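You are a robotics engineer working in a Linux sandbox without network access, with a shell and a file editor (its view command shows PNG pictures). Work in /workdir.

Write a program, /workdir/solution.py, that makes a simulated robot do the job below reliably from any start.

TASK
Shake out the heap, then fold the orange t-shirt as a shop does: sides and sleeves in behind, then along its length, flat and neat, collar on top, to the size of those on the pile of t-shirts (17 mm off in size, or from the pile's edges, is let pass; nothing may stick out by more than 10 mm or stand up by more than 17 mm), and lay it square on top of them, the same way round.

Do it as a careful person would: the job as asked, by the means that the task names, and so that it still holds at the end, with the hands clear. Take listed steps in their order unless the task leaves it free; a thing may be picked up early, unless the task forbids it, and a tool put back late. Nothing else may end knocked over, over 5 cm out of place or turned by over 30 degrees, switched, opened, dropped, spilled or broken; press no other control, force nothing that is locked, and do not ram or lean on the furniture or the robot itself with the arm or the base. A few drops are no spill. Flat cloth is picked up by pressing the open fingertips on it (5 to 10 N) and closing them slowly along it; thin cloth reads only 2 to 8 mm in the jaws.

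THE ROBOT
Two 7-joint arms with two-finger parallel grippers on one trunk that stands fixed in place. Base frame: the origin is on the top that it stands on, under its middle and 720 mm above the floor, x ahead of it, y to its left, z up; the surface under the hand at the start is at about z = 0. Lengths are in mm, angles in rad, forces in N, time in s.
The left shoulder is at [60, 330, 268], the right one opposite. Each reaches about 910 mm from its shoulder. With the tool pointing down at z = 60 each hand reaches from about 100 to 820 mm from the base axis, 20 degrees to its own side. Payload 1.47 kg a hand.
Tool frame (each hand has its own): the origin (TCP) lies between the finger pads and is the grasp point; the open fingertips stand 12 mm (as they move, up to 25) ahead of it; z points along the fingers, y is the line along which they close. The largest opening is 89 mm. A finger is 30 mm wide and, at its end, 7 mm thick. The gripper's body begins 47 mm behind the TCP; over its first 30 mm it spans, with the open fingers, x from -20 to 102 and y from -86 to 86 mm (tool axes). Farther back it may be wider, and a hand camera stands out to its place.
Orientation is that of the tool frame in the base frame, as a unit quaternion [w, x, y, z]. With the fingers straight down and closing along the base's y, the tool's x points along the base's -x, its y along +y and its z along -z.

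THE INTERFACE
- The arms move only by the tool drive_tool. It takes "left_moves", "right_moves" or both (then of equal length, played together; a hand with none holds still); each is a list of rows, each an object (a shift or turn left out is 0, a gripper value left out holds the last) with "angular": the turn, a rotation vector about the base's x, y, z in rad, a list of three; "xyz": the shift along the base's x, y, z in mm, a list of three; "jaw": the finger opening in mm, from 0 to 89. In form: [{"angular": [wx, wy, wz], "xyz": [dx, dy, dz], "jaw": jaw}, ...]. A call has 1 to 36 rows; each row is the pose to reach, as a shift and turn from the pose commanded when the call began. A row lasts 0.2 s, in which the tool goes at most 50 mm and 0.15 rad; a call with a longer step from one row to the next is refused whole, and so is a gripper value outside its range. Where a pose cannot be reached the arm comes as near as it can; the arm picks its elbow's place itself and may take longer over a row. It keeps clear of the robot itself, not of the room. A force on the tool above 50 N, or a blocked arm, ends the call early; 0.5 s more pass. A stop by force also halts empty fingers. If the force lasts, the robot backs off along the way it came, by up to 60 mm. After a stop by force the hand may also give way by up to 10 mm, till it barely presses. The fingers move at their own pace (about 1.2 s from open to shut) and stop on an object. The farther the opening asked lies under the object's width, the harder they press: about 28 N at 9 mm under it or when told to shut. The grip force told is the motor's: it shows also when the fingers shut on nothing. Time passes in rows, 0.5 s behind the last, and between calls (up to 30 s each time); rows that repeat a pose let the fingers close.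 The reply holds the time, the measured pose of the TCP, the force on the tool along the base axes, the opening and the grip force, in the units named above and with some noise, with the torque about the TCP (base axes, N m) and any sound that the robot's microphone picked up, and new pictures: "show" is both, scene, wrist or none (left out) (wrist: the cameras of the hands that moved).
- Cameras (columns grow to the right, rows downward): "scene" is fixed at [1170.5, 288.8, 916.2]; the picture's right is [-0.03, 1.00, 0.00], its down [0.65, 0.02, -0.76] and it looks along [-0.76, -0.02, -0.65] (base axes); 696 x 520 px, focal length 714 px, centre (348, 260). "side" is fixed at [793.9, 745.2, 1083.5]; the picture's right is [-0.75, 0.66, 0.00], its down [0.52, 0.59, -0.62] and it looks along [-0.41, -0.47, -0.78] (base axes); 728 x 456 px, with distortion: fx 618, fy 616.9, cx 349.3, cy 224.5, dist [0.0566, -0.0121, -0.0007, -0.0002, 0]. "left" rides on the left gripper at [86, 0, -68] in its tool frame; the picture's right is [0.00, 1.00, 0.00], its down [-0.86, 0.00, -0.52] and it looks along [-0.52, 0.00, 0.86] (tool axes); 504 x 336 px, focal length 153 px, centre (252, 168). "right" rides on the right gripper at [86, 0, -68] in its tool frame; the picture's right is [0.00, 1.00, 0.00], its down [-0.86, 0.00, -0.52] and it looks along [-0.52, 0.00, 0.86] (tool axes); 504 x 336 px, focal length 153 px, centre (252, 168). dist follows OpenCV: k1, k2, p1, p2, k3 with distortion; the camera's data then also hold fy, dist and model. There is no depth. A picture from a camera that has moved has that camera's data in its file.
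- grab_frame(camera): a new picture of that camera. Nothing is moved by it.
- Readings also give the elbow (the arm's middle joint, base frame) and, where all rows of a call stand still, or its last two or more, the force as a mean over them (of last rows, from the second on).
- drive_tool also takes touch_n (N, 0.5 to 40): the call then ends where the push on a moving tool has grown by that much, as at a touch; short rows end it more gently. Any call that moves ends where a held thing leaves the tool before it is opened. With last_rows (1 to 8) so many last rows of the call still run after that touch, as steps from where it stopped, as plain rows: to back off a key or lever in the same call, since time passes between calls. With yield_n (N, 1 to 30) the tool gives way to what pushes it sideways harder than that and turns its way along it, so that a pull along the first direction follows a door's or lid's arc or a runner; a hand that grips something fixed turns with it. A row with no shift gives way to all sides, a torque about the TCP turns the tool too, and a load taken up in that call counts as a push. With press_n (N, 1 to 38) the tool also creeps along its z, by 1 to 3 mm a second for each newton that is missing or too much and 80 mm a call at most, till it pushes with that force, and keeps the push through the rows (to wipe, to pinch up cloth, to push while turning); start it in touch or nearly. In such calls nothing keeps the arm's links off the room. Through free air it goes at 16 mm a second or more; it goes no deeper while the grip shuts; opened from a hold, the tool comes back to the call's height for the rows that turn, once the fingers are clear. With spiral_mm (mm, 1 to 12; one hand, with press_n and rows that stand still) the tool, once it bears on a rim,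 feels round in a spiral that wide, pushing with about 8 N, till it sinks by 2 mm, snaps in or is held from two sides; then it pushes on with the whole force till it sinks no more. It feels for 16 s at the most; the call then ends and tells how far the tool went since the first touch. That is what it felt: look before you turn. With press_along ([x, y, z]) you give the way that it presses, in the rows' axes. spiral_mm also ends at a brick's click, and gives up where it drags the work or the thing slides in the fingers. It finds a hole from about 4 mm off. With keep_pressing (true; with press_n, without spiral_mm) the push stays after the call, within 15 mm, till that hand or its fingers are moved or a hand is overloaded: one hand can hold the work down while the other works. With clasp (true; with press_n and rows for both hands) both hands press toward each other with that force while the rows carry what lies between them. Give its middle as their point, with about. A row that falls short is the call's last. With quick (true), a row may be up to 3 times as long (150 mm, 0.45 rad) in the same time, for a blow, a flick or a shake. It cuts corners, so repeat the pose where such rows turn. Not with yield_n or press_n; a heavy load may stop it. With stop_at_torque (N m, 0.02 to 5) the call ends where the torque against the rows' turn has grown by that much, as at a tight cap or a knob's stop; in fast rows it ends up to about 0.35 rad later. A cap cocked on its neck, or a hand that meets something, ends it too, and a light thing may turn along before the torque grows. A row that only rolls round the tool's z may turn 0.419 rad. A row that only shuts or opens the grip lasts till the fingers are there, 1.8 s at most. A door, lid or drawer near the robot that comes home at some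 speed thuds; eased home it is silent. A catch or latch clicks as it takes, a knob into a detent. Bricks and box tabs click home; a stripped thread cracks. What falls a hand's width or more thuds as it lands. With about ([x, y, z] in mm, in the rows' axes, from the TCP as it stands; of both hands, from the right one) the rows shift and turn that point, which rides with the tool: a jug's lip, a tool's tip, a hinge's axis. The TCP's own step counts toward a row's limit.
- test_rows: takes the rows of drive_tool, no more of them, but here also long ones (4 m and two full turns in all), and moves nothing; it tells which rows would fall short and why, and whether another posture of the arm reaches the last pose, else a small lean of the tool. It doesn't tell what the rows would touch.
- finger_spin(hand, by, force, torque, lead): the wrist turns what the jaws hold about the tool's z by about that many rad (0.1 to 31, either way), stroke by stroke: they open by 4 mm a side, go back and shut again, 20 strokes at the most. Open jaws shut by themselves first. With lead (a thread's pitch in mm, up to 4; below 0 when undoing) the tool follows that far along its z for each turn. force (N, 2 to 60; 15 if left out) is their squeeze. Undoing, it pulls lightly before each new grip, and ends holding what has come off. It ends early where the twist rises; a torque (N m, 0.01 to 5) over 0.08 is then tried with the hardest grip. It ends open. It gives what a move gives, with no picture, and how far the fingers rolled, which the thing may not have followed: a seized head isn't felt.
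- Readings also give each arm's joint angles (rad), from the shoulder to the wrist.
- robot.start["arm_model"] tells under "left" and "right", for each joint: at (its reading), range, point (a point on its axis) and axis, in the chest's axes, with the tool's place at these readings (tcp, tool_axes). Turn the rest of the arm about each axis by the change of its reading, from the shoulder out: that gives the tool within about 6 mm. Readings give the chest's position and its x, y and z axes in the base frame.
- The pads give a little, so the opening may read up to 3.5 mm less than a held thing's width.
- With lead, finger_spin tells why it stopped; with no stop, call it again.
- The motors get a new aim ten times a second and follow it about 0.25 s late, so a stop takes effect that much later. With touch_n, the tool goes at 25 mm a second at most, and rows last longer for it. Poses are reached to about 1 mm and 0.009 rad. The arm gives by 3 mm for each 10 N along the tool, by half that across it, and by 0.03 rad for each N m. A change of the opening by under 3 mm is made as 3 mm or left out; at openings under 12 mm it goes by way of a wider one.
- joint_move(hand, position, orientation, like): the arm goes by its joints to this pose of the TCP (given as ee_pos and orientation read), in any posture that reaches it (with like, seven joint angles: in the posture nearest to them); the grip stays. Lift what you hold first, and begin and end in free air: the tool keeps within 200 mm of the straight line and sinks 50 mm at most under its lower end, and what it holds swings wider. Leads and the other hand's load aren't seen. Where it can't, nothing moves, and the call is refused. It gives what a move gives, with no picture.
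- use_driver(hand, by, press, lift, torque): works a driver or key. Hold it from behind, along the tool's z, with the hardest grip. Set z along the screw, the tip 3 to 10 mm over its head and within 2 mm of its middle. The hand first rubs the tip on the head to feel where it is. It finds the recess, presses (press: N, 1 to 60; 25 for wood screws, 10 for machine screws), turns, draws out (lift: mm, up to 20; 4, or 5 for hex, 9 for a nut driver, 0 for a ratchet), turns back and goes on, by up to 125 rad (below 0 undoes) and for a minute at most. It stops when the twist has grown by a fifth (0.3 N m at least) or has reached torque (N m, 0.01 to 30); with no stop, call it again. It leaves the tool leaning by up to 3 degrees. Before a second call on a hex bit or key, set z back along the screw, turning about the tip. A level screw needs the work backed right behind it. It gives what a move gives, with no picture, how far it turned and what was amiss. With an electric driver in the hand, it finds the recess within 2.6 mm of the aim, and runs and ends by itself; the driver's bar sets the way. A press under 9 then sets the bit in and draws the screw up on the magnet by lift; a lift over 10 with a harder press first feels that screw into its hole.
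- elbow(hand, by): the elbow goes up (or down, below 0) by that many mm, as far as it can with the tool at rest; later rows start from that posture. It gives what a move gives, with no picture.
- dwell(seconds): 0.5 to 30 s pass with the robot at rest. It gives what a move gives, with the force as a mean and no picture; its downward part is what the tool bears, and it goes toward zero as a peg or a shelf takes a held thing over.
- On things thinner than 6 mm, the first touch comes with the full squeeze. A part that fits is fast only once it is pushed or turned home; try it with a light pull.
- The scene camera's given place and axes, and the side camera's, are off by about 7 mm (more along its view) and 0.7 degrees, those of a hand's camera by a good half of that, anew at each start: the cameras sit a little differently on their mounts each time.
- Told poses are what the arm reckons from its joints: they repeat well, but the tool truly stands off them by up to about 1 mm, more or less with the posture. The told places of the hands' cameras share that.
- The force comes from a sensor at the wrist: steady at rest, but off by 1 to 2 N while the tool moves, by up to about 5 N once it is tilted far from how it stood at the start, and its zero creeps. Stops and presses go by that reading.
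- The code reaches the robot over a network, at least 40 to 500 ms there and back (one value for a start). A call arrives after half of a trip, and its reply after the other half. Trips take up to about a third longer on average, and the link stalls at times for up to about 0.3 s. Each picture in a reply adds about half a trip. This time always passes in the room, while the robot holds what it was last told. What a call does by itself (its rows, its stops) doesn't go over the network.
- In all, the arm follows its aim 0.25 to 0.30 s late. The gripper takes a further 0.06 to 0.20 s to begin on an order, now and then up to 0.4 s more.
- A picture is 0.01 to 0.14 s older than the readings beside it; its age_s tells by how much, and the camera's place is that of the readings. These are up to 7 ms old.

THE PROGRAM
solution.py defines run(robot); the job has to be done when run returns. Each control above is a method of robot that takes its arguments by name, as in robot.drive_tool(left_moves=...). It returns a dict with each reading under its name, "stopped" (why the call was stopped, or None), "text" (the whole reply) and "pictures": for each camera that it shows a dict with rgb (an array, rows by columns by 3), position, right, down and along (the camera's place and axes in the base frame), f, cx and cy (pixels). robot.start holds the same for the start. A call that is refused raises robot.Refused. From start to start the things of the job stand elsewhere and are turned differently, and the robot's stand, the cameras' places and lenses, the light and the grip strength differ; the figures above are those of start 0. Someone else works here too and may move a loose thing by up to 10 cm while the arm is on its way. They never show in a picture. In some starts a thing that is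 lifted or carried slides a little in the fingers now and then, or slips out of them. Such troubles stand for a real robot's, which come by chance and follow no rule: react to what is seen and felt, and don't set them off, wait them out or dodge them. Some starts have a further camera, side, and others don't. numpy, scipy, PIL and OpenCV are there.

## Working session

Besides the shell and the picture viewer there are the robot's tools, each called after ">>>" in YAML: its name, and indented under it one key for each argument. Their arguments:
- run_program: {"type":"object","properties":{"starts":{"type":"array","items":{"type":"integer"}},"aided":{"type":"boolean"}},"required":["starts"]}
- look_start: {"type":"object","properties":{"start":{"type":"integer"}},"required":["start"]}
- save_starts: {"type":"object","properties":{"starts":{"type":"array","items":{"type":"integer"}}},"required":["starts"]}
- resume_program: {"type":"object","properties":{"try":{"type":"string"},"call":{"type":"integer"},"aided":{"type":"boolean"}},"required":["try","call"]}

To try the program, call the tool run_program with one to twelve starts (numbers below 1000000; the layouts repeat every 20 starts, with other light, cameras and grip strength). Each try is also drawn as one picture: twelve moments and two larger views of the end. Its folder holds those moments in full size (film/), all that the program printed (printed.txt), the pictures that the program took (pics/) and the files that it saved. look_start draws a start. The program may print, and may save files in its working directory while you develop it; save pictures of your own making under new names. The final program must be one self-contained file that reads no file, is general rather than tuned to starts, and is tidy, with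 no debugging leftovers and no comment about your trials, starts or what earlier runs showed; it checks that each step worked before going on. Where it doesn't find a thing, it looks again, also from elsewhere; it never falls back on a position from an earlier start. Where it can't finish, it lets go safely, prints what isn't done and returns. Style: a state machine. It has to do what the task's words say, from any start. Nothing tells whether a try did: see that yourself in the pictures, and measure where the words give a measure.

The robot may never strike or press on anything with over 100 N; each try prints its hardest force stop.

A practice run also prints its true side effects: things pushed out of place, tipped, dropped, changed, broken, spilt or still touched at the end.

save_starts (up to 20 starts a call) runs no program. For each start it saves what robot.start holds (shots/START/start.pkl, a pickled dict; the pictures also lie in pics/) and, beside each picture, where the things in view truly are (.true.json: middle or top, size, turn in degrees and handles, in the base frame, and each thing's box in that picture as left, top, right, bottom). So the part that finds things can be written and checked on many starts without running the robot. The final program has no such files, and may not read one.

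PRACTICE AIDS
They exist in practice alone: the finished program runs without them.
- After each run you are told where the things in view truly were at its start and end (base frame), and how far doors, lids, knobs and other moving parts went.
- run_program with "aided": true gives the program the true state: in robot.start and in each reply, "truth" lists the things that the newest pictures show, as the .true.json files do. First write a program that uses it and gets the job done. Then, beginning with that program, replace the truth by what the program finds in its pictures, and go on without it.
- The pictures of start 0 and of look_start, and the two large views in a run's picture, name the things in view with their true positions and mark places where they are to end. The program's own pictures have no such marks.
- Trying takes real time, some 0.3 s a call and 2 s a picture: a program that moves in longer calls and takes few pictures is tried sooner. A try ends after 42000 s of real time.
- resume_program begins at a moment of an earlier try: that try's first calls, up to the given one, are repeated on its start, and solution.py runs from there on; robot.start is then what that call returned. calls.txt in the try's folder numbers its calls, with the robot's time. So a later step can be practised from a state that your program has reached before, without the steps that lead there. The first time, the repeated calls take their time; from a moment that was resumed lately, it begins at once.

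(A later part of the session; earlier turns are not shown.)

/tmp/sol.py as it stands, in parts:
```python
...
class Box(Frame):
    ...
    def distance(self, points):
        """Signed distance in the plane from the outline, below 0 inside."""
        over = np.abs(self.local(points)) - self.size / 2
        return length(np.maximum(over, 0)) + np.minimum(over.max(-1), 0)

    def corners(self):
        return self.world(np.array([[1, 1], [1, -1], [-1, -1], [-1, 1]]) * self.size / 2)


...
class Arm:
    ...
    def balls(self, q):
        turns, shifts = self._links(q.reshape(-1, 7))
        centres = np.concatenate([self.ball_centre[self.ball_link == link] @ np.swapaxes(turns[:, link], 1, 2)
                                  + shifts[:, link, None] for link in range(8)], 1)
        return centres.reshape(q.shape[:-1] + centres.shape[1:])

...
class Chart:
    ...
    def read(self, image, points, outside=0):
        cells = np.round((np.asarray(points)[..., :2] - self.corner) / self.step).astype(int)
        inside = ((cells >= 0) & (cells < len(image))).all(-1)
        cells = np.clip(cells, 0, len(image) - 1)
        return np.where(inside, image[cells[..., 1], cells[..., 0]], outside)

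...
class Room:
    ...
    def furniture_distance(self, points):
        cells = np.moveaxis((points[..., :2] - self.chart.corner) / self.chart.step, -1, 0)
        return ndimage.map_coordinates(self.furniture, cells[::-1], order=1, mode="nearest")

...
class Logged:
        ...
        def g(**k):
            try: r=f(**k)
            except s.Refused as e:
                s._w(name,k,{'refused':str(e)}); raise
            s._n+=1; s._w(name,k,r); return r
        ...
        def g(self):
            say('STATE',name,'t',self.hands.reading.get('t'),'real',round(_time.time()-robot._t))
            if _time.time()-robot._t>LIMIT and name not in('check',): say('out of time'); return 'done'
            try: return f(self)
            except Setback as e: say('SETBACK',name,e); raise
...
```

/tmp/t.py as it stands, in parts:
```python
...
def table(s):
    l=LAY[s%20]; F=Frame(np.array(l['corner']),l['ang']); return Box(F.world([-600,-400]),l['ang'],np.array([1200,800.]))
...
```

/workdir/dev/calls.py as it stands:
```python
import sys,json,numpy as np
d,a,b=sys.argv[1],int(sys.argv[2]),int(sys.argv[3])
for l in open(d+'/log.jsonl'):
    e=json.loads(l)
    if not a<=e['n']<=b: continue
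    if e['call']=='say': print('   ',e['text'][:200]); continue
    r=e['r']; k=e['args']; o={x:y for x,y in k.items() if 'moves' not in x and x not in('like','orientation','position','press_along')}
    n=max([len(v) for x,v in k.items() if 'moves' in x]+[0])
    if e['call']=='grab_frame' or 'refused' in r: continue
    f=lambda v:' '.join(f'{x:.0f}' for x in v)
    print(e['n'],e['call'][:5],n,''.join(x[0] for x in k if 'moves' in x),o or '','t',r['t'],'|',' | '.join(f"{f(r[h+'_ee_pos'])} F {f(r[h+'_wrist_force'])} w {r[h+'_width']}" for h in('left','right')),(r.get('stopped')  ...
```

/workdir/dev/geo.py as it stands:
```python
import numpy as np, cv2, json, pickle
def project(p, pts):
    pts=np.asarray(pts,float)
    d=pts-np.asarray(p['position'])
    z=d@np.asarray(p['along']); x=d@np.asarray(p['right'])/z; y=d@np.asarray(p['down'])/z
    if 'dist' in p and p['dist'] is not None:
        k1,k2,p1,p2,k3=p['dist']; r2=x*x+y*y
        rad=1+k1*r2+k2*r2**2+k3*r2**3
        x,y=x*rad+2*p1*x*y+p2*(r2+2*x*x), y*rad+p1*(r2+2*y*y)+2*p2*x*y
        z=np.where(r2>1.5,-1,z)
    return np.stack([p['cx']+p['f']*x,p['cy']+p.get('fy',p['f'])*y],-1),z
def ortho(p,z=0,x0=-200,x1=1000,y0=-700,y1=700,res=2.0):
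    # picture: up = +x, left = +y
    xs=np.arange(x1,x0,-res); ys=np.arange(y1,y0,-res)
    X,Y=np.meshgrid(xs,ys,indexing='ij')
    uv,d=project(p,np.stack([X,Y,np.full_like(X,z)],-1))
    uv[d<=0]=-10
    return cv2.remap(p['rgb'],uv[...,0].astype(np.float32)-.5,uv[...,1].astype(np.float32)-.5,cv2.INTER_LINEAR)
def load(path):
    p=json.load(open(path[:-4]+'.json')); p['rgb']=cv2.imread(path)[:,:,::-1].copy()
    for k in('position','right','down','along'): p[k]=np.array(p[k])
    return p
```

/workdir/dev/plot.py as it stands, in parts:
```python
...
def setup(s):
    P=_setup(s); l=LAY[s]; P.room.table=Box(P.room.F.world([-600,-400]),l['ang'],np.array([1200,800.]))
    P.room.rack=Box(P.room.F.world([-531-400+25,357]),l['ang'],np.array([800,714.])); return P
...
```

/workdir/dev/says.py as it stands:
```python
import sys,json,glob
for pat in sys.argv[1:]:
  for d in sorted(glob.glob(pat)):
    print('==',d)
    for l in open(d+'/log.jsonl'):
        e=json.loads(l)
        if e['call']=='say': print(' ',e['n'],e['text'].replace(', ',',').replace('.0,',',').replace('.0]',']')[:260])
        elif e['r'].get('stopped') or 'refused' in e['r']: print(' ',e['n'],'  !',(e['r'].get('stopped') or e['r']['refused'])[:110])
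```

```bash
cd /workdir; python3 dev/says.py 'runs/011_*' | grep -v "LOOK\|SCAN\|JOB\|TEST None\|square_up\|survey\|! stopped in row .*changed" | cut -c1-150 | awk '/== runs\/011_start49/{p=1} p' | grep -v "hang \|STATE inspect" | head -190
```

```text
== runs/011_start49
  24 STATE shake_out t 41.2 real 172
  24 PLAN 30/-4 lr  from [[393,82],[583,27]] to [[203,45],[464,-245]] lean/pitch [[0,-0,0,-0],[0,-0,0,-0]]
  34 JAWS [6.8,4.8]
  45 STATE spread t 87.4 real 2738
  45 PLAN 20/69 lr  from [[374,149],[558,-65]] to [[626,14],[461,-214]] lean/pitch [[0,0,0.45,-0],[0,-0,-0.45,0]]
  55 JAWS [2.9,3.3]
  66 fit_body {'origin': [561.6,-107.2],'angle': 147,'width': 322,'reach': 428.0}
  66 STATE open_sleeves t 150.3 real 3583
  69 TRUE before lift [[22,157,1],[-5,-153,2],[313,141,8],[308,-183,9],[417,-2,2]] top 54.0 open 0.89
  69 GRIP 150
  69 PLAN 6/1 rl  from [[183,-40],[340,215]] to [[172,-34],[330,222]] lean/pitch [[0,-0.25,0.44,-0.16],[0,-0,0.45,0.01]]
  79 JAWS [3.3,2.4]
  86 TRUE lay shake [[24,160,3],[3,-152,2],[318,215,35],[317,-216,11],[419,1,3]] top 56.0 open 0.89
  92 TRUE lay swing [[21,159,2],[4,-152,2],[317,216,34],[314,-218,1],[418,0,2]] top 55.0 open 0.9
  98 fit_body {'origin': [554.6,-103.5],'angle': 147,'width': 323,'reach': 422.0}
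  98 STATE fold_sides t 193.0 real 4977
  101 TRUE sides0 [[13,158,2],[-3,-154,2],[310,215,34],[315,-221,1],[412,2,2]] top 55.0 open 0.91
  101 SIDE 1 variants 2 3 [[30,162],[304,240]]
  101 PLAN -17/3 rl l:pile -17@1.0 from [[454,-203],[178,-125]] to [[502,-129],[318,91]] lean/pitch [[0,0,0.7,0],[0,0.45,0.7,0]]
  101 SETBACK fold_sides the hands have no room to take the shirt there
  101 STATE fold_sides t 196.2 real 4999
  104 TRUE sides0 [[13,158,2],[-3,-154,2],[310,215,34],[315,-221,1],[412,2,2]] top 55.0 open 0.91
  104 SIDE 1 variants 2 3 [[30,162],[304,240]]
  104 PLAN -17/3 rl l:pile -17@1.0 from [[454,-203],[178,-125]] to [[502,-129],[318,91]] lean/pitch [[0,0,0.7,0],[0,0.45,0.7,0]]
  104 SETBACK fold_sides the hands have no room to take the shirt there
  104 STATE fold_sides t 205.0 real 5045
  107 TRUE sides0 [[13,158,2],[-3,-154,2],[310,215,34],[315,-221,1],[412,2,2]] top 55.0 open 0.91
  107 SIDE 1 variants 2 3 [[30,162],[304,240]]
  107 PLAN -17/3 rl l:pile -17@1.0 from [[454,-203],[178,-125]] to [[502,-129],[318,91]] lean/pitch [[0,0,0.7,0],[0,0.45,0.7,0]]
  107 SETBACK fold_sides the hands have no room to take the shirt there
  107 STATE fold_sides t 213.1 real 5092
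  110 TRUE sides0 [[13,158,2],[-3,-154,2],[310,215,34],[315,-221,1],[412,2,2]] top 55.0 open 0.91
  110 SIDE 1 variants 2 3 [[30,162],[304,240]]
  110 PLAN -17/3 rl l:pile -17@1.0 from [[454,-203],[178,-125]] to [[502,-129],[318,91]] lean/pitch [[0,0,0.7,0],[0,0.45,0.7,0]]
  110 SETBACK fold_sides the hands have no room to take the shirt there
  110 STATE fold_sides t 221.9 real 5140
  113 TRUE sides0 [[13,158,2],[-3,-154,2],[310,215,34],[315,-221,1],[412,2,2]] top 55.0 open 0.91
  113 SIDE 1 variants 2 3 [[30,162],[304,240]]
  113 PLAN -17/3 rl l:pile -17@1.0 from [[454,-203],[178,-125]] to [[502,-129],[318,91]] lean/pitch [[0,0,0.7,0],[0,0.45,0.7,0]]
  113 SETBACK fold_sides the hands have no room to take the shirt there
  113 STATE fold_sides t 231.3 real 5189
  116 TRUE sides0 [[13,158,2],[-3,-154,2],[310,215,34],[315,-221,1],[412,2,2]] top 55.0 open 0.91
  116 SIDE 1 variants 2 3 [[30,162],[304,240]]
  116 PLAN -17/3 rl l:pile -17@1.0 from [[454,-203],[178,-125]] to [[502,-129],[318,91]] lean/pitch [[0,0,0.7,0],[0,0.45,0.7,0]]
  116 SETBACK fold_sides the hands have no room to take the shirt there
== runs/011_start51
  24 STATE shake_out t 41.0 real 181
  24 PLAN 30/-6 lr  from [[360,92],[548,33]] to [[109,53],[425,-176]] lean/pitch [[0,-0,0,-0],[0,-0.01,0,-0]]
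  34 JAWS [6.5,4]
  45 STATE spread t 88.0 real 2698
  45 PLAN 23/46 lr  from [[251,190],[481,25]] to [[595,85],[454,-161]] lean/pitch [[0,0,0.45,-0],[0,-0,-0.45,0]]
  55 JAWS [3.2,2.9]
  66 fit_body {'origin': [536.5,-43.5],'angle': 152.8,'width': 324,'reach': 423.4}
  66 STATE open_sleeves t 150.6 real 3421
  69 TRUE before lift [[16,161,5],[-4,-158,2],[318,211,11],[298,-175,1],[412,1,2]] top 47.0 open 0.91
  69 GRIP 128
  69 PLAN 11/2 rl  from [[156,8],[266,239]] to [[145,14],[256,245]] lean/pitch [[0,-0.3,0.39,-0.16],[0,-0.11,0.45,0]]
  78 JAWS [2.9,2.9]
  84 TRUE lay base [[16,157,8],[5,-161,3],[299,213,16],[314,-188,1],[410,5,9]] top 42.0 open 0.9
  90 TRUE lay slack [[17,156,9],[3,-161,3],[306,220,15],[316,-208,1],[410,5,7]] top 34.0 open 0.91
  96 TRUE lay swing [[17,156,9],[5,-161,3],[298,212,11],[313,-215,2],[412,6,8]] top 34.0 open 0.9
  102 fit_body {'origin': [531.5,-30.9],'angle': 154.5,'width': 324,'reach': 425.0}
  102 STATE open_sleeves t 198.3 real 5113
  105 TRUE before lift [[9,159,10],[-5,-158,3],[294,212,11],[305,-217,1],[413,1,2]] top 35.0 open 0.92
  105 GRIP 150
  105 PLAN 10/3 rl  from [[149,-14],[267,262]] to [[138,-9],[256,267]] lean/pitch [[0,-0.36,0.34,-0.2],[0,-0.02,-0.45,-0]]
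  114 JAWS [2.9,2.9]
  120 TRUE lay base [[1,147,11],[7,-172,4],[300,212,13],[323,-213,1],[408,2,2]] top 31.0 open 0.91
  126 TRUE lay swing [[2,147,12],[7,-172,3],[300,213,15],[325,-223,2],[403,4,2]] top 30.0 open 0.91
  133 TRUE lay shake [[2,145,12],[7,-174,3],[305,213,17],[323,-214,1],[408,3,2]] top 29.0 open 0.92
  139 fit_body {'origin': [530.2,-9],'angle': 157.6,'width': 324,'reach': 418.0}
  139 STATE fold_sides t 252.4 real 6508
  142 TRUE sides0 [[1,161,12],[-8,-158,3],[306,217,17],[306,-214,1],[406,2,2]] top 29.0 open 0.94
  142 SIDE 1 variants 3 0 [[30,162],[302,232]]
  142 PLAN 6/1 rl  from [[447,-131],[172,-86]] to [[485,-39],[258,123]] lean/pitch [[0,0,0.7,0],[0,0.2,0.45,0]]
  152 JAWS [2.3,2.9]
  156 STATE fold_sides t 280.9 real 7100
  156 out of time
== runs/011_start55
  24 STATE shake_out t 42.9 real 179
  24 PLAN 30/-6 lr  from [[349,67],[546,46]] to [[170,49],[460,-212]] lean/pitch [[0,-0,0,-0],[0,-0,0,-0]]
  36 JAWS [6.4,3.5]
  47 STATE spread t 92.2 real 2681
  47 PLAN 12/130 lr  from [[318,164],[536,-15]] to [[606,79],[492,-179]] lean/pitch [[0,0,0.45,-0],[0,-0,-0.45,0]]
  57 JAWS [2.9,2.9]
  68 fit_body {'origin': [579.6,-60.8],'angle': 157.3,'width': 327,'reach': 441.0}
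  68 STATE open_sleeves t 153.0 real 3506
  71 TRUE before lift [[12,164,2],[1,-155,10],[308,162,8],[323,-164,6],[429,1,2]] top 44.0 open 0.92
  71 GRIP 150
  71 PLAN 8/1 rl  from [[184,-58],[294,221]] to [[173,-54],[283,226]] lean/pitch [[0,-0.31,0.39,-0.19],[0,0,-0.45,-0]]
  81 JAWS [3.5,2.9]
  87 TRUE lay base [[20,159,2],[12,-160,8],[306,198,7],[326,-184,7],[425,1,3]] top 47.0 open 0.91
  93 TRUE lay slack [[20,159,3],[12,-162,7],[304,201,7],[325,-196,8],[423,1,3]] top 49.0 open 0.91
  99 TRUE lay swing [[18,158,3],[12,-160,8],[303,197,6],[323,-216,9],[422,2,3]] top 48.0 open 0.91
  105 fit_body {'origin': [570.1,-49.2],'angle': 158.3,'width': 327,'reach': 431.8}
  105 STATE open_sleeves t 201.2 real 5116
  108 TRUE before lift [[8,164,3],[0,-156,7],[293,200,7],[314,-216,8],[422,4,2]] top 47.0 open 0.93
  108 GRIP 150
  108 PLAN 2/1 rl r:post 2@7.0 from [[186,-58],[284,226]] to [[175,-54],[273,230]] lean/pitch [[0,-0.3,0.45,-0.2],[0,-0.08,-0.45,-0]]
  117 JAWS [3.5,2.9]
  123 TRUE lay base [[15,158,4],[11,-162,7],[295,205,13],[324,-208,8],[412,2,4]] top 43.0 open 0.89
  129 TRUE lay swing [[16,159,4],[12,-161,7],[297,205,15],[319,-203,8],[412,2,3]] top 37.0 open 0.89
  136 TRUE lay shake [[17,159,3],[13,-161,6],[297,208,15],[325,-212,9],[412,2,3]] top 38.0 open 0.88
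  142 fit_body {'origin': [559.9,-36.7],'angle': 160.1,'width': 327,'reach': 430.0}
  142 STATE fold_sides t 254.6 real 6397
  145 TRUE sides0 [[8,163,2],[-2,-157,6],[288,208,14],[312,-214,9],[417,2,2]] top 37.0 open 0.92
  145 SIDE 1 variants 3 0 [[30,164],[292,220]]
  145 PLAN 6/1 rl  from [[482,-164],[218,-122]] to [[517,-66],[288,70]] lean/pitch [[0,0.2,0.7,0],[0,0.2,0.45,0]]
  155 JAWS [2.6,2.9]
  159 STATE fold_sides t 283.7 real 6947
  164 fit_strip {'origin': [561.3,-40.2],'angle': 160.4,'width': 183,'reach': 432.4}
  167 TRUE sides1 [[12,36,17],[0,-164,6],[295,-18,15],[313,-219,9],[423,-8,2]] top 33.0 open 0.76
  167 SIDE -1 variants 1 1 [[42,-170],[311,-234]]
  167 PLAN 7/1 rl  from [[573,118],[341,268]] to [[534,8],[259,38]] lean/pitch [[0,0,-0.45,0],[0,0,-0.45,0]]
  177 JAWS [2.6,2.9]
  181 STATE fold_sides t 316.0 real 7378
  181 out of time
== runs/011_start62
  24 STATE shake_out t 39.6 real 171
  24 PLAN 8/-1 lr  from [[730,345],[602,195]] to [[366,125],[627,-165]] lean/pitch [[0,0,0,0],[-0,0,0,0]]
  34 JAWS [4.8,5.5]
  45 STATE spread t 94.4 real 2778
  45 PLAN 9/32 lr  from [[268,-41],[444,-259]] to [[177,-58],[451,-116]] lean/pitch [[0,0.02,-0.33,0.04],[0,-0.11,-0.42,-0.02]]
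  55 JAWS [3.2,4.4]
  60   ! stopped in row 10 (left hand): the arm was blocked (upper arm on something outside); the commanded pose is now
  60 SETBACK spread a hand was stopped (stopped in row 10 (left hand): the arm was blocked (upper arm on something outside); the commanded pose is now
  61   ! stopped in row 2 (left hand): the arm was blocked (upper arm on something outside); the commanded pose is now 
  67 STATE shake_out t 159.5 real 3579
  67 PLAN 8/-2 lr  from [[584,289],[263,359]] to [[205,315],[205,-75]] lean/pitch [[0,-0.01,-0.07,0.01],[0,-0.06,0,0]]
  78 JAWS [6.1,5.1]
  89 STATE shake_out t 213.9 real 5644
  89 PLAN 11/-25 lr  from [[230,324],[222,-85]] to [[366,125],[627,-165]] lean/pitch [[0,-0.21,0,0],[0,-0,0,-0]]
  99 JAWS [4,4.4]
  105 out of time
== runs/011_start67
  24 STATE shake_out t 42.1 real 202
  24 PLAN 3/5 lr l:room 3@2.0 from [[752,332],[600,205]] to [[500,157],[118,76]] lean/pitch [[0,0.5,0,0],[-0,0,0,0]]
  34 JAWS [4,4]
  45 STATE spread t 112.1 real 2914
  45 PLAN 7/-4 lr  from [[497,-61],[227,-135]] to [[474,135],[195,105]] lean/pitch [[0,-0,0.45,0],[0,-0,0.45,0]]
  55 JAWS [2.3,2.7]
  66 fit_body {'origin': [336.2,143.9],'angle': -82.9,'width': 322,'reach': 445.0}
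  66 STATE open_sleeves t 170.2 real 4136
  69 TRUE before lift [[17,151,16],[11,-157,17],[319,157,1],[352,-217,8],[435,0,2]] top 32.0 open 0.94
  69 GRIP 128
  69 PLAN 11/1 rl  from [[510,-218],[256,-251]] to [[511,-230],[258,-263]] lean/pitch [[0,-0,-0.45,-0],[0,-0,-0.45,-0]]
  79 JAWS [3.1,2.7]
  85 TRUE lay swing [[22,150,17],[16,-154,19],[325,217,1],[320,-94,30],[426,1,2]] top 32.0 open 0.9
  92 TRUE lay fling [[26,148,17],[23,-156,18],[355,230,8],[319,-93,25],[429,1,3]] top 26.0 open 0.9
  98 TRUE lay base [[26,148,17],[22,-156,18],[333,228,1],[324,-85,18],[426,1,2]] top 24.0 open 0.9
  104 fit_body {'origin': [332.4,130.2],'angle': -82.2,'width': 321,'reach': 437.4}
  104 STATE open_sleeves t 219.0 real 5723
  107 TRUE before lift [[16,150,17],[13,-154,18],[323,230,1],[316,-81,17],[425,7,2]] top 24.0 open 0.91
  107 SETBACK open_sleeves the edge to be taken is not to be seen
  111 STATE spread t 233.6 real 5797
  111 PLAN -9/-4 lr l:pile -9@3.1 from [[475,121],[194,86]] to [[475,135],[194,105]] lean/pitch [[0,0.21,0.4,0.04],[0,0,0.44,-0.04]]
  111 SETBACK spread the hands have no room to take the shirt there
  114 STATE spread t 246.6 real 5861
  114 STATE fold_sides t 246.6 real 5861
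  117 TRUE sides0 [[16,150,17],[13,-154,18],[323,230,1],[316,-81,17],[425,7,2]] top 24.0 open 0.91
  117 SIDE 1 variants 1 2 [[30,162],[319,234]]
  117 PLAN 14/1 lr  from [[480,120],[584,-157]] to [[381,107],[354,-188]] lean/pitch [[0,0.2,-0.45,0],[0,0.06,0.7,0]]
  127 JAWS [2.3,3.1]
  131 STATE fold_sides t 280.6 real 6474
  136 fit_strip {'origin': [338.3,131.5],'angle': -82.2,'width': 183,'reach': 438.4}
  139 TRUE sides1 [[20,33,8],[12,-159,17],[321,-32,16],[317,-87,17],[427,0,2]] top 25.0 open 0.72
  139 SIDE -1 variants 3 3 [[30,-166],[289,-178]]
  139 PLAN 16/1 lr  from [[194,82],[217,-177]] to [[303,96],[350,-159]] lean/pitch [[0,-0,0.7,0],[0,-0,0.7,0]]
  148 JAWS [2.7,2.1]
  152 STATE fold_sides t 316.5 real 7074
  152 out of time
== runs/011_start82
  24 STATE shake_out t 39.0 real 158
  24 PLAN 8/0 lr  from [[733,343],[603,197]] to [[366,125],[627,-165]] lean/pitch [[0,0.19,0,0],[-0,0,0,0]]
  34 JAWS [4,5.9]
  45 STATE spread t 92.0 real 2713
  45 PLAN 11/32 lr  from [[257,-63],[441,-267]] to [[180,-58],[449,-115]] lean/pitch [[0,0,-0.41,-0.11],[0,-0,-0.45,-0]]
  55 JAWS [3.2,2.9]
  60   ! stopped in row 10 (left hand): the arm was blocked (upper arm on something outside); the commanded pose is now
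  60 SETBACK spread a hand was stopped (stopped in row 10 (left hand): the arm was blocked (upper arm on something outside); the commanded pose is now
  61   ! stopped in row 2 (left hand): the arm was blocked (upper arm on something outside); the commanded pose is now 
  67 STATE shake_out t 154.8 real 3398
  67 PLAN 6/-1 lr  from [[568,265],[258,352]] to [[177,269],[19,-87]] lean/pitch [[0,0.02,-0.13,-0.17],[0,-0,-0.02,0.01]]
  71 TEST left hand would fall short: row 8 (row 8: the arm would meet the other arm; short by 24.0 mm and 0.052 rad; no clear posture reaches the las
right hand would fall short: row 7,8 (row 7: the arm would meet the other arm; short by 63.0 mm a
  78 JAWS [6.5,4.3]
  89 STATE spread t 222.2 real 6352
  89 PLAN -62/21 lr l:post -62@2.0 r:joint -5@3.5 arms -49@0.8 from [[32,-9],[131,293]] to [[226,46],[544,46]] lean/pitch [[0,-0.07,0.4,0.16],[0,-0.5,
  89 SETBACK spread the hands have no room to take the shirt there
```

```bash
cd /workdir; python3 dev/strip.py view/a.png 560 2.2 1:8 runs/011_start{62,82,102,67,87,107}; python3 dev/strip.py view/b.png 560 2.2 1:8 runs/011_start{49,51,48,33,25,55}
```

```text
(no output)
```

View /workdir/view/a.png

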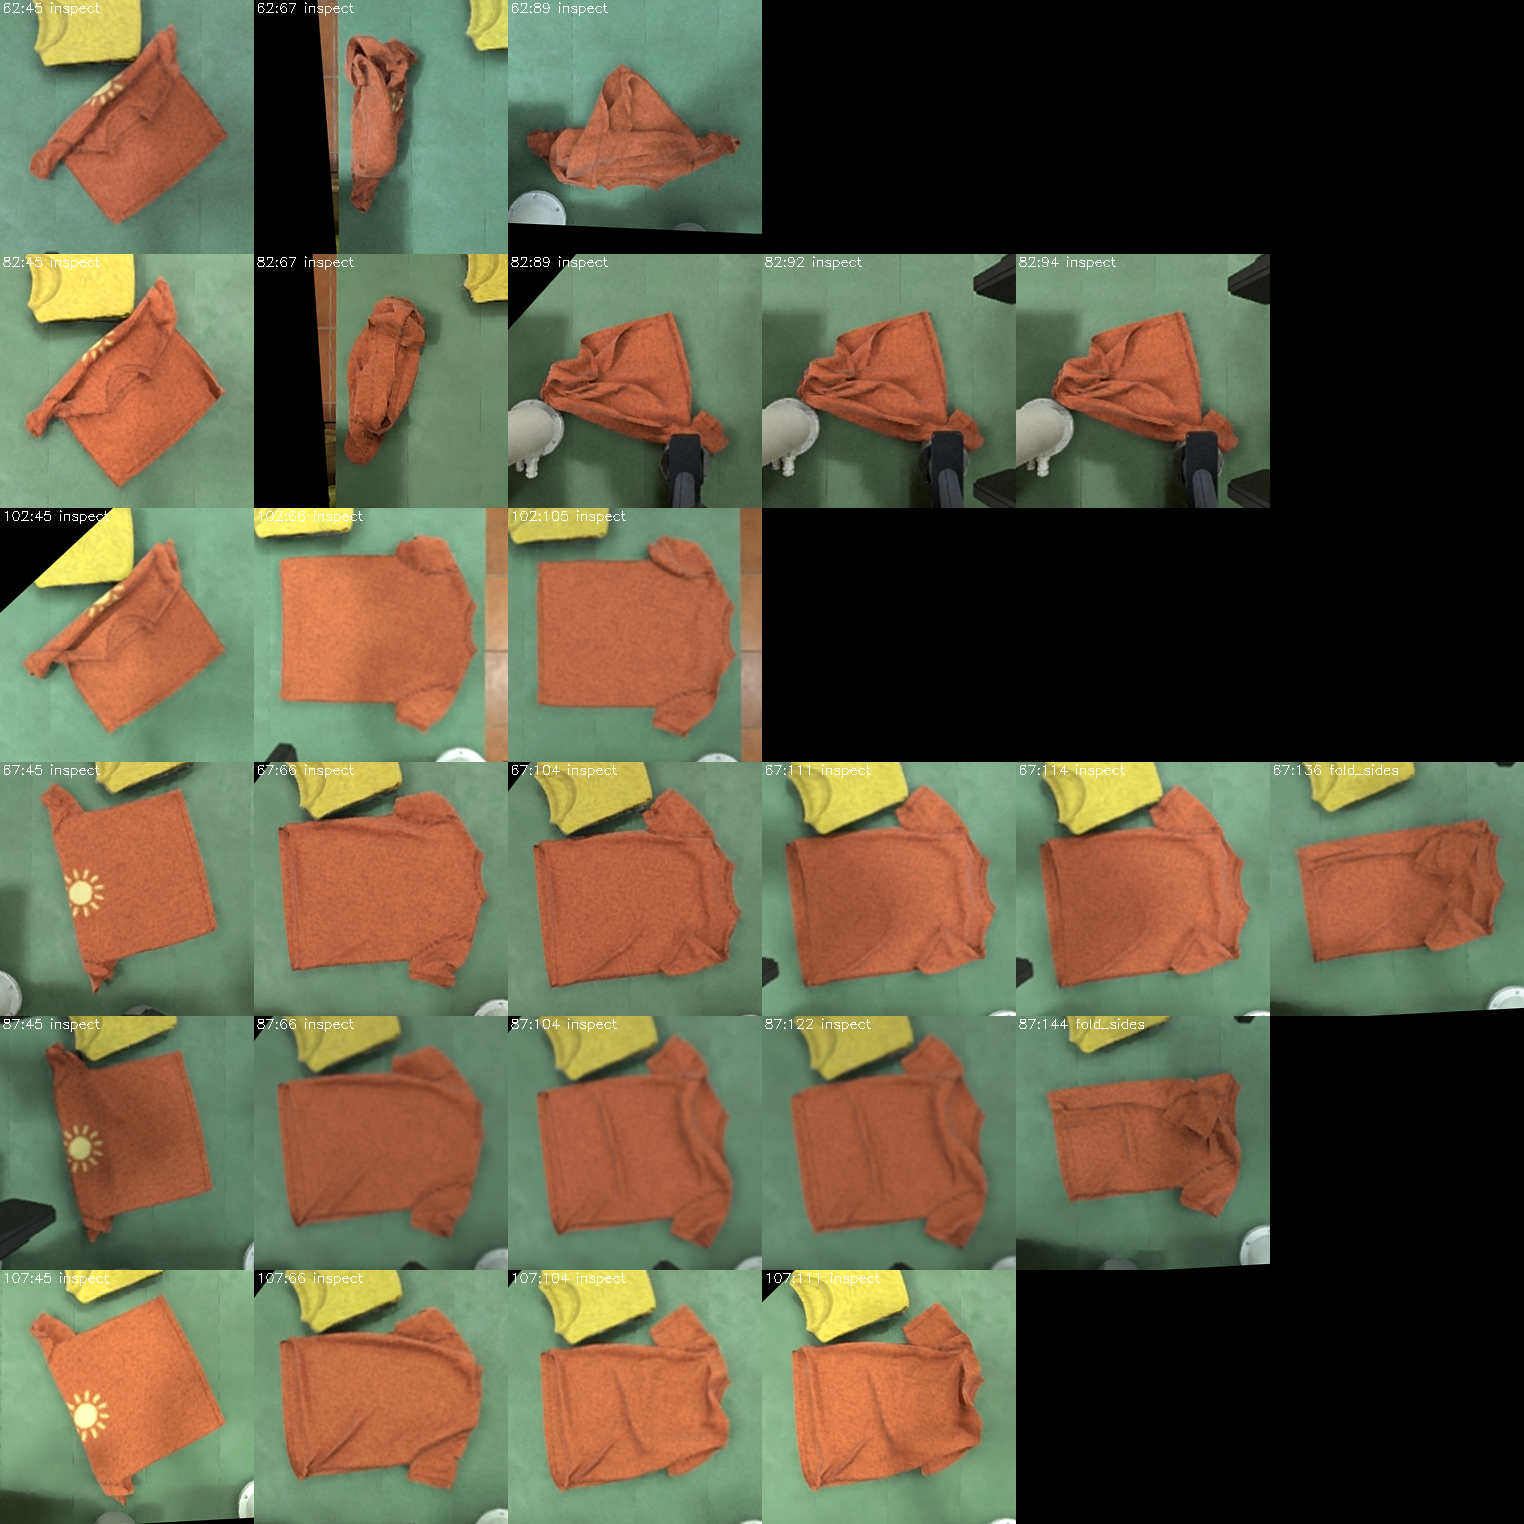

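View /workdir/view/b.png

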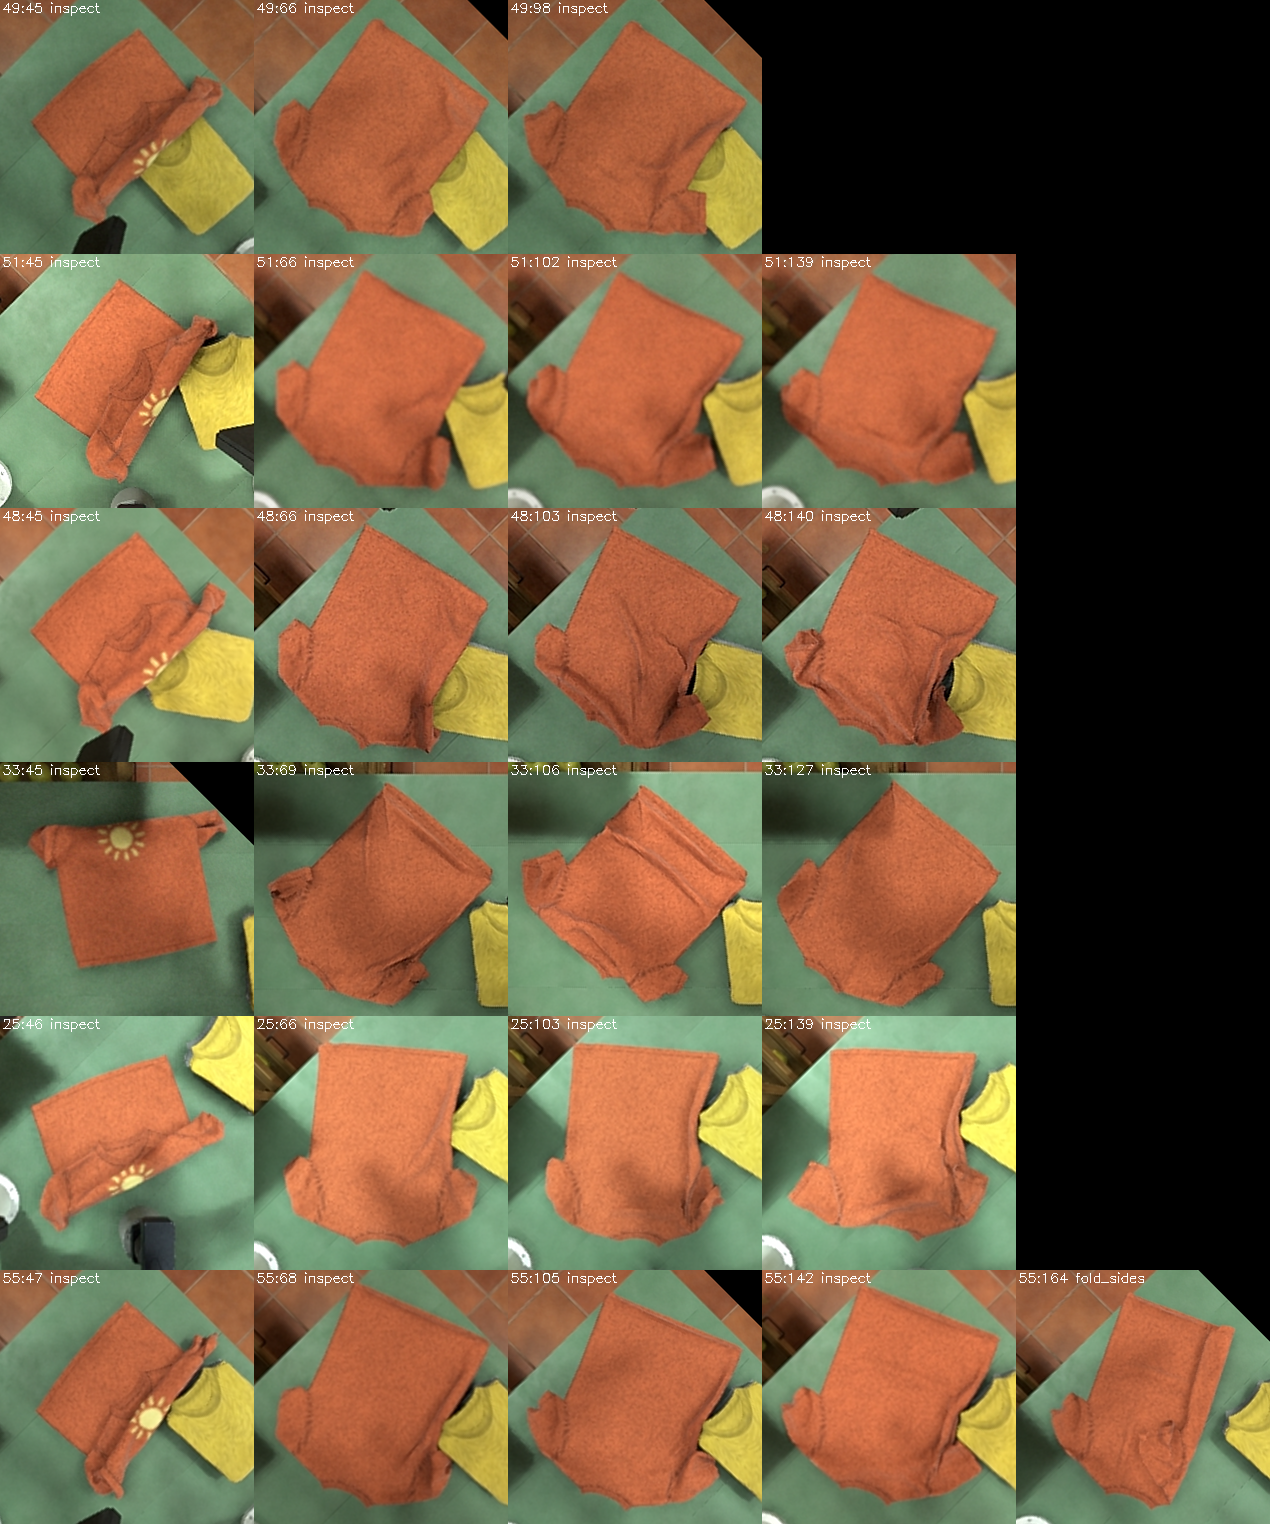

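```bash
cd /workdir; python3 - <<'E'
import json
for d,a,b in(('011_start51',25,66),('011_start55',142,181)):
    pt=pr=None
    for l in open(f'runs/{d}/log.jsonl'):
        e=json.loads(l)
        if e['call']=='say': continue
        t=e['r'].get('t',pt)
        if a<=e['n']<=b and e['real']-pr>8: 
            k=e['args']; n=len(k.get('left_moves') or k.get('right_moves') or [])
            print(d[4:],e['n'],e['call'],n,[x for x in k if 'moves' not in x and x not in('position','like','orientation')],f"sim {t-pt:.1f} real {e['real']-pr:.0f}", 'z',round(e['r'].get('left_ee_pos',[0,0,0])[2]))
        pt,pr=t,e['real']
E
python3 dev/calls.py runs/011_start62 55 61 | cut -c1-250; python3 dev/calls.py runs/011_start33 59 64 | cut -c1-250; grep -h '"n": 6[0]' runs/011_start62/log.jsonl | python3 -c "
import sys,json
for l in sys.stdin:
    e=json.loads(l)
    if e['call']!='say': print({k:v for k,v in e['r'].items() if 'joint' in k or 'elbow' in k})"
```

```text
start51 25 joint_move 0 ['hand'] sim 8.9 real 46 z 469
start51 26 joint_move 0 ['hand'] sim 1.7 real 10 z 154
start51 30 drive_tool 9 [] sim 3.7 real 313 z 29
start51 31 drive_tool 3 ['press_n', 'press_along'] sim 1.2 real 167 z 28
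start51 32 drive_tool 10 [] sim 5.5 real 740 z 47
start51 33 grab_frame 0 ['camera'] sim 0.0 real 11 z 0
start51 34 grab_frame 0 ['camera'] sim 0.0 real 16 z 0
start51 35 drive_tool 12 [] sim 3.4 real 307 z 545
start51 36 drive_tool 13 ['touch_n'] sim 3.0 real 217 z 546
start51 37 drive_tool 1 [] sim 1.6 real 74 z 545
start51 38 drive_tool 6 ['quick'] sim 2.2 real 142 z 545
start51 39 drive_tool 19 [] sim 4.4 real 340 z 85
start51 40 drive_tool 7 [] sim 2.9 real 91 z 158
start51 41 joint_move 0 ['hand'] sim 2.1 real 9 z 158
start51 42 joint_move 0 ['hand'] sim 4.8 real 18 z 393
start51 46 joint_move 0 ['hand'] sim 28.7 real 112 z 155
start51 51 drive_tool 9 [] sim 3.7 real 34 z 28
start51 52 drive_tool 3 ['press_n', 'press_along'] sim 1.1 real 33 z 28
start51 53 drive_tool 10 [] sim 2.7 real 86 z 49
start51 56 drive_tool 14 [] sim 3.7 real 96 z 532
start51 57 drive_tool 15 ['touch_n'] sim 2.0 real 45 z 533
start51 58 drive_tool 1 [] sim 0.8 real 20 z 532
start51 59 drive_tool 4 ['quick'] sim 1.5 real 36 z 533
start51 60 drive_tool 28 [] sim 6.4 real 148 z 26
start51 61 drive_tool 13 [] sim 3.4 real 58 z 162
start51 62 joint_move 0 ['hand'] sim 2.5 real 10 z 469
start51 63 joint_move 0 ['hand'] sim 2.0 real 10 z 469
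start51 64 drive_tool 1 [] sim 1.8 real 10 z 469
start55 143 drive_tool 4 [] sim 3.8 real 9 z 469
start55 146 joint_move 0 ['hand'] sim 4.5 real 14 z 157
start55 147 joint_move 0 ['hand'] sim 4.1 real 14 z 157
start55 151 drive_tool 8 [] sim 3.6 real 35 z 29
start55 152 drive_tool 3 ['press_n', 'press_along'] sim 1.2 real 38 z 28
start55 153 drive_tool 10 [] sim 2.6 real 93 z 47
start55 156 drive_tool 16 ['show'] sim 4.3 real 190 z 32
start55 157 drive_tool 6 ['show'] sim 1.9 real 81 z 38
start55 158 drive_tool 5 ['show'] sim 1.7 real 52 z 68
start55 161 joint_move 0 ['hand'] sim 2.5 real 11 z 384
start55 162 drive_tool 1 [] sim 1.8 real 8 z 384
start55 165 drive_tool 4 [] sim 3.4 real 10 z 384
start55 168 joint_move 0 ['hand'] sim 3.0 real 9 z 155
start55 169 joint_move 0 ['hand'] sim 3.3 real 14 z 155
start55 173 drive_tool 9 [] sim 3.5 real 50 z 27
start55 174 drive_tool 3 ['press_n', 'press_along'] sim 1.3 real 40 z 27
start55 175 drive_tool 10 [] sim 3.4 real 95 z 46
start55 178 drive_tool 15 ['show'] sim 3.9 real 82 z 37
start55 179 drive_tool 6 ['show'] sim 1.9 real 44 z 44
start55 180 drive_tool 4 ['show'] sim 1.5 real 31 z 74
    JAWS [3.2, 4.4]
56 drive 14 lr  t 141.2 | 296 142 532 F 1 0 -0 w 3.2 | 518 -8 535 F 1 2 -0 w 4.0 
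57 drive 15 lr {'touch_n': 3} t 143.2 | 278 153 533 F 2 -1 -0 w 3.2 | 537 -20 535 F -1 3 -0 w 4.0 stopped in row 7 (right hand): the force on the tool changed by as muc
58 drive 1 lr  t 144.1 | 282 152 534 F 1 -0 0 w 3.2 | 533 -17 535 F 0 2 -0 w 4.0 
59 drive 4 lr {'quick': True} t 145.8 | 282 152 534 F 2 -0 -0 w 3.2 | 533 -17 536 F 1 2 -1 w 4.0 
60 drive 27 lr  t 148.3 | 254 348 424 F 2 0 -0 w 3.2 | 541 273 426 F 2 3 -0 w 4.0 stopped in row 10 (left hand): the arm was blocked (upper arm on somet
    SETBACK spread a hand was stopped (stopped in row 10 (left hand): the arm was blocked (upper arm on something outside); the commanded pose is now the measured one)
61 drive 7 lr  t 149.3 | 256 347 419 F 2 0 -0 w 3.2 | 540 273 423 F 1 3 -3 w 4.0 stopped in row 2 (left hand): the arm was blocked (upper arm on someth
59 drive 28 lr  t 142.8 | 637 26 28 F -1 -1 1 w 2.3 | 435 -210 26 F 0 1 1 w 2.8 
60 drive 13 lr  t 147.0 | 647 17 156 F 0 0 -0 w 27.6 | 443 -218 162 F -0 -0 -0 w 27.6 
    STATE inspect t 147.0 real 3205
61 joint 0  {'hand': 'left'} t 148.7 | 635 34 162 F 0 0 -1 w 27.6 | 443 -217 162 F 0 -0 0 w 27.6 stopped (left hand): the force on the tool passed its limit at 50 N (t
    SETBACK inspect the left arm did not arrive (stopped (left hand): the force on the tool passed its limit at 50 N (the readings are from after the stop); the commanded pose is now the measured one)
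62 drive 1 lr  t 149.7 | 628 34 164 F 0 -3 -24 w 27.6 | 444 -218 188 F -0 -0 -0 w 27.6 
    STATE inspect t 149.7 real 3214
63 joint 0  {'hand': 'left'} t 151.7 | 603 52 174 F -3 0 -1 w 27.6 | 444 -217 188 F 0 -0 -0 w 27.6 stopped (left hand): the force on the tool passed its limit at 50 N (t
    SETBACK inspect the left arm did not arrive (stopped (left hand): the force on the tool passed its limit at 50 N (the readings are from after the stop); the commanded pose is now the measured one)
64 drive 1 l  t 152.7 | 598 51 177 F -5 -0 -19 w 27.6 | 444 -218 188 F 0 0 0 w 27.6 
    STATE inspect t 152.7 real 3223
{'left_joint angles': [0.581, -0.81, -0.272, 2.061, -0.23, 2.005, 0.066], 'left_elbow': [-81.0, 438.9, 507.1], 'right_joint angles': [0.691, 0.567, 0.3, 1.073, -0.113, 0.742, 1.152], 'right_elbow': [204.0, -191.1, 488.0], "left joints allow a turn about the tool's z of": [4.712, -5.585], "right joints allow a turn about the tool's z of": [2.094, -4.538]}
```

```bash
cd /workdir; cat > /tmp/b.py <<'E'
exec(open('/workdir/dev/plot.py').read())
for d,n,s in(('011_start62',60,2),('011_start82',60,2),('011_start33',61,13),('011_start33',63,13)):
    P=setup(s)
    for l in open(f'runs/{d}/log.jsonl'):
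        e=json.loads(l)
        if e['call']!='say' and e['n']==n: q=np.array(e['r']['left_joint angles']); break
    a=P.arms['left']; B=a.balls(q); be=P.room.furniture_distance(B); ab=B[:,2]-315; g=np.hypot(be.clip(0),ab.clip(0))+np.minimum(np.maximum(be,ab),0)-a.radii
    print(d,n,np.round(q,2),'rack',np.round(P.room.rack.corners()).tolist(),'table',np.round(P.room.table.corners()).tolist())
    for i in np.argsort(g)[:4]: print('   link',a.ball_link[i],np.round(B[i]),'r',a.radii[i],'beside',round(be[i]),'gap',round(g[i]),'table edge',round(P.room.table.distance(B[i])))
E
python3 /tmp/b.py; ls runs/011_start33/film | head -30
```

```text
011_start62 60 [ 0.58 -0.81 -0.27  2.06 -0.23  2.    0.07] rack [[321.0, 1135.0], [313.0, 422.0], [-487.0, 430.0], [-479.0, 1144.0]] table [[819.0, 416.0], [810.0, -384.0], [-390.0, -371.0], [-381.0, 429.0]]
   link 2 [-35. 356. 358.] r 60 beside 69 gap 21 table edge -69
   link 1 [ 66. 340. 268.] r 62 beside 84 gap 22 table edge -84
   link 0 [ 60. 330. 158.] r 72 beside 94 gap 22 table edge -94
   link 0 [ 60. 330.  43.] r 72 beside 94 gap 22 table edge -94
011_start82 60 [ 0.64 -0.78 -0.24  2.07 -0.28  2.03  0.17] rack [[321.0, 1135.0], [313.0, 422.0], [-487.0, 430.0], [-479.0, 1144.0]] table [[819.0, 416.0], [810.0, -384.0], [-390.0, -371.0], [-381.0, 429.0]]
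   link 2 [-32. 361. 360.] r 60 beside 64 gap 19 table edge -64
   link 0 [ 60. 330.  43.] r 72 beside 94 gap 22 table edge -94
   link 0 [ 60. 330. 158.] r 72 beside 94 gap 22 table edge -94
   link 0 [ 60. 330. 100.] r 72 beside 94 gap 22 table edge -94
011_start33 61 [ 0.54  0.71 -0.1   1.21  0.05  1.26 -1.73] rack [[1380.0, 38.0], [666.0, 41.0], [669.0, 841.0], [1383.0, 838.0]] table [[664.0, -465.0], [-136.0, -462.0], [-132.0, 738.0], [668.0, 735.0]]
   link 7 [655.  19. 247.] r 42 beside 24 gap -18 table edge -11
   link 6 [639.  30. 310.] r 45 beside 29 gap -16 table edge -27
   link 7 [652.  53. 255.] r 28 beside 14 gap -14 table edge -14
   link 7 [619.  44. 248.] r 42 beside 47 gap 5 table edge -47
011_start33 63 [ 0.46  0.72 -0.04  1.14  0.12  1.47 -1.8 ] rack [[1380.0, 38.0], [666.0, 41.0], [669.0, 841.0], [1383.0, 838.0]] table [[664.0, -465.0], [-136.0, -462.0], [-132.0, 738.0], [668.0, 735.0]]
   link 7 [639.  39. 253.] r 42 beside 27 gap -15 table edge -27
   link 6 [635.  53. 318.] r 45 beside 31 gap -14 table edge -31
   link 7 [649.  25. 210.] r 24 beside 23 gap -1 table edge -16
   link 7 [638.  73. 260.] r 28 beside 28 gap 0 table edge -28
00_0s.png
01_30s.png
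02_54s.png
03_80s.png
04_115s.png
05_143s.png
06_178s.png
07_190s.png
08_214s.png
09_271s.png
10_291s.png
11_312s.png
```

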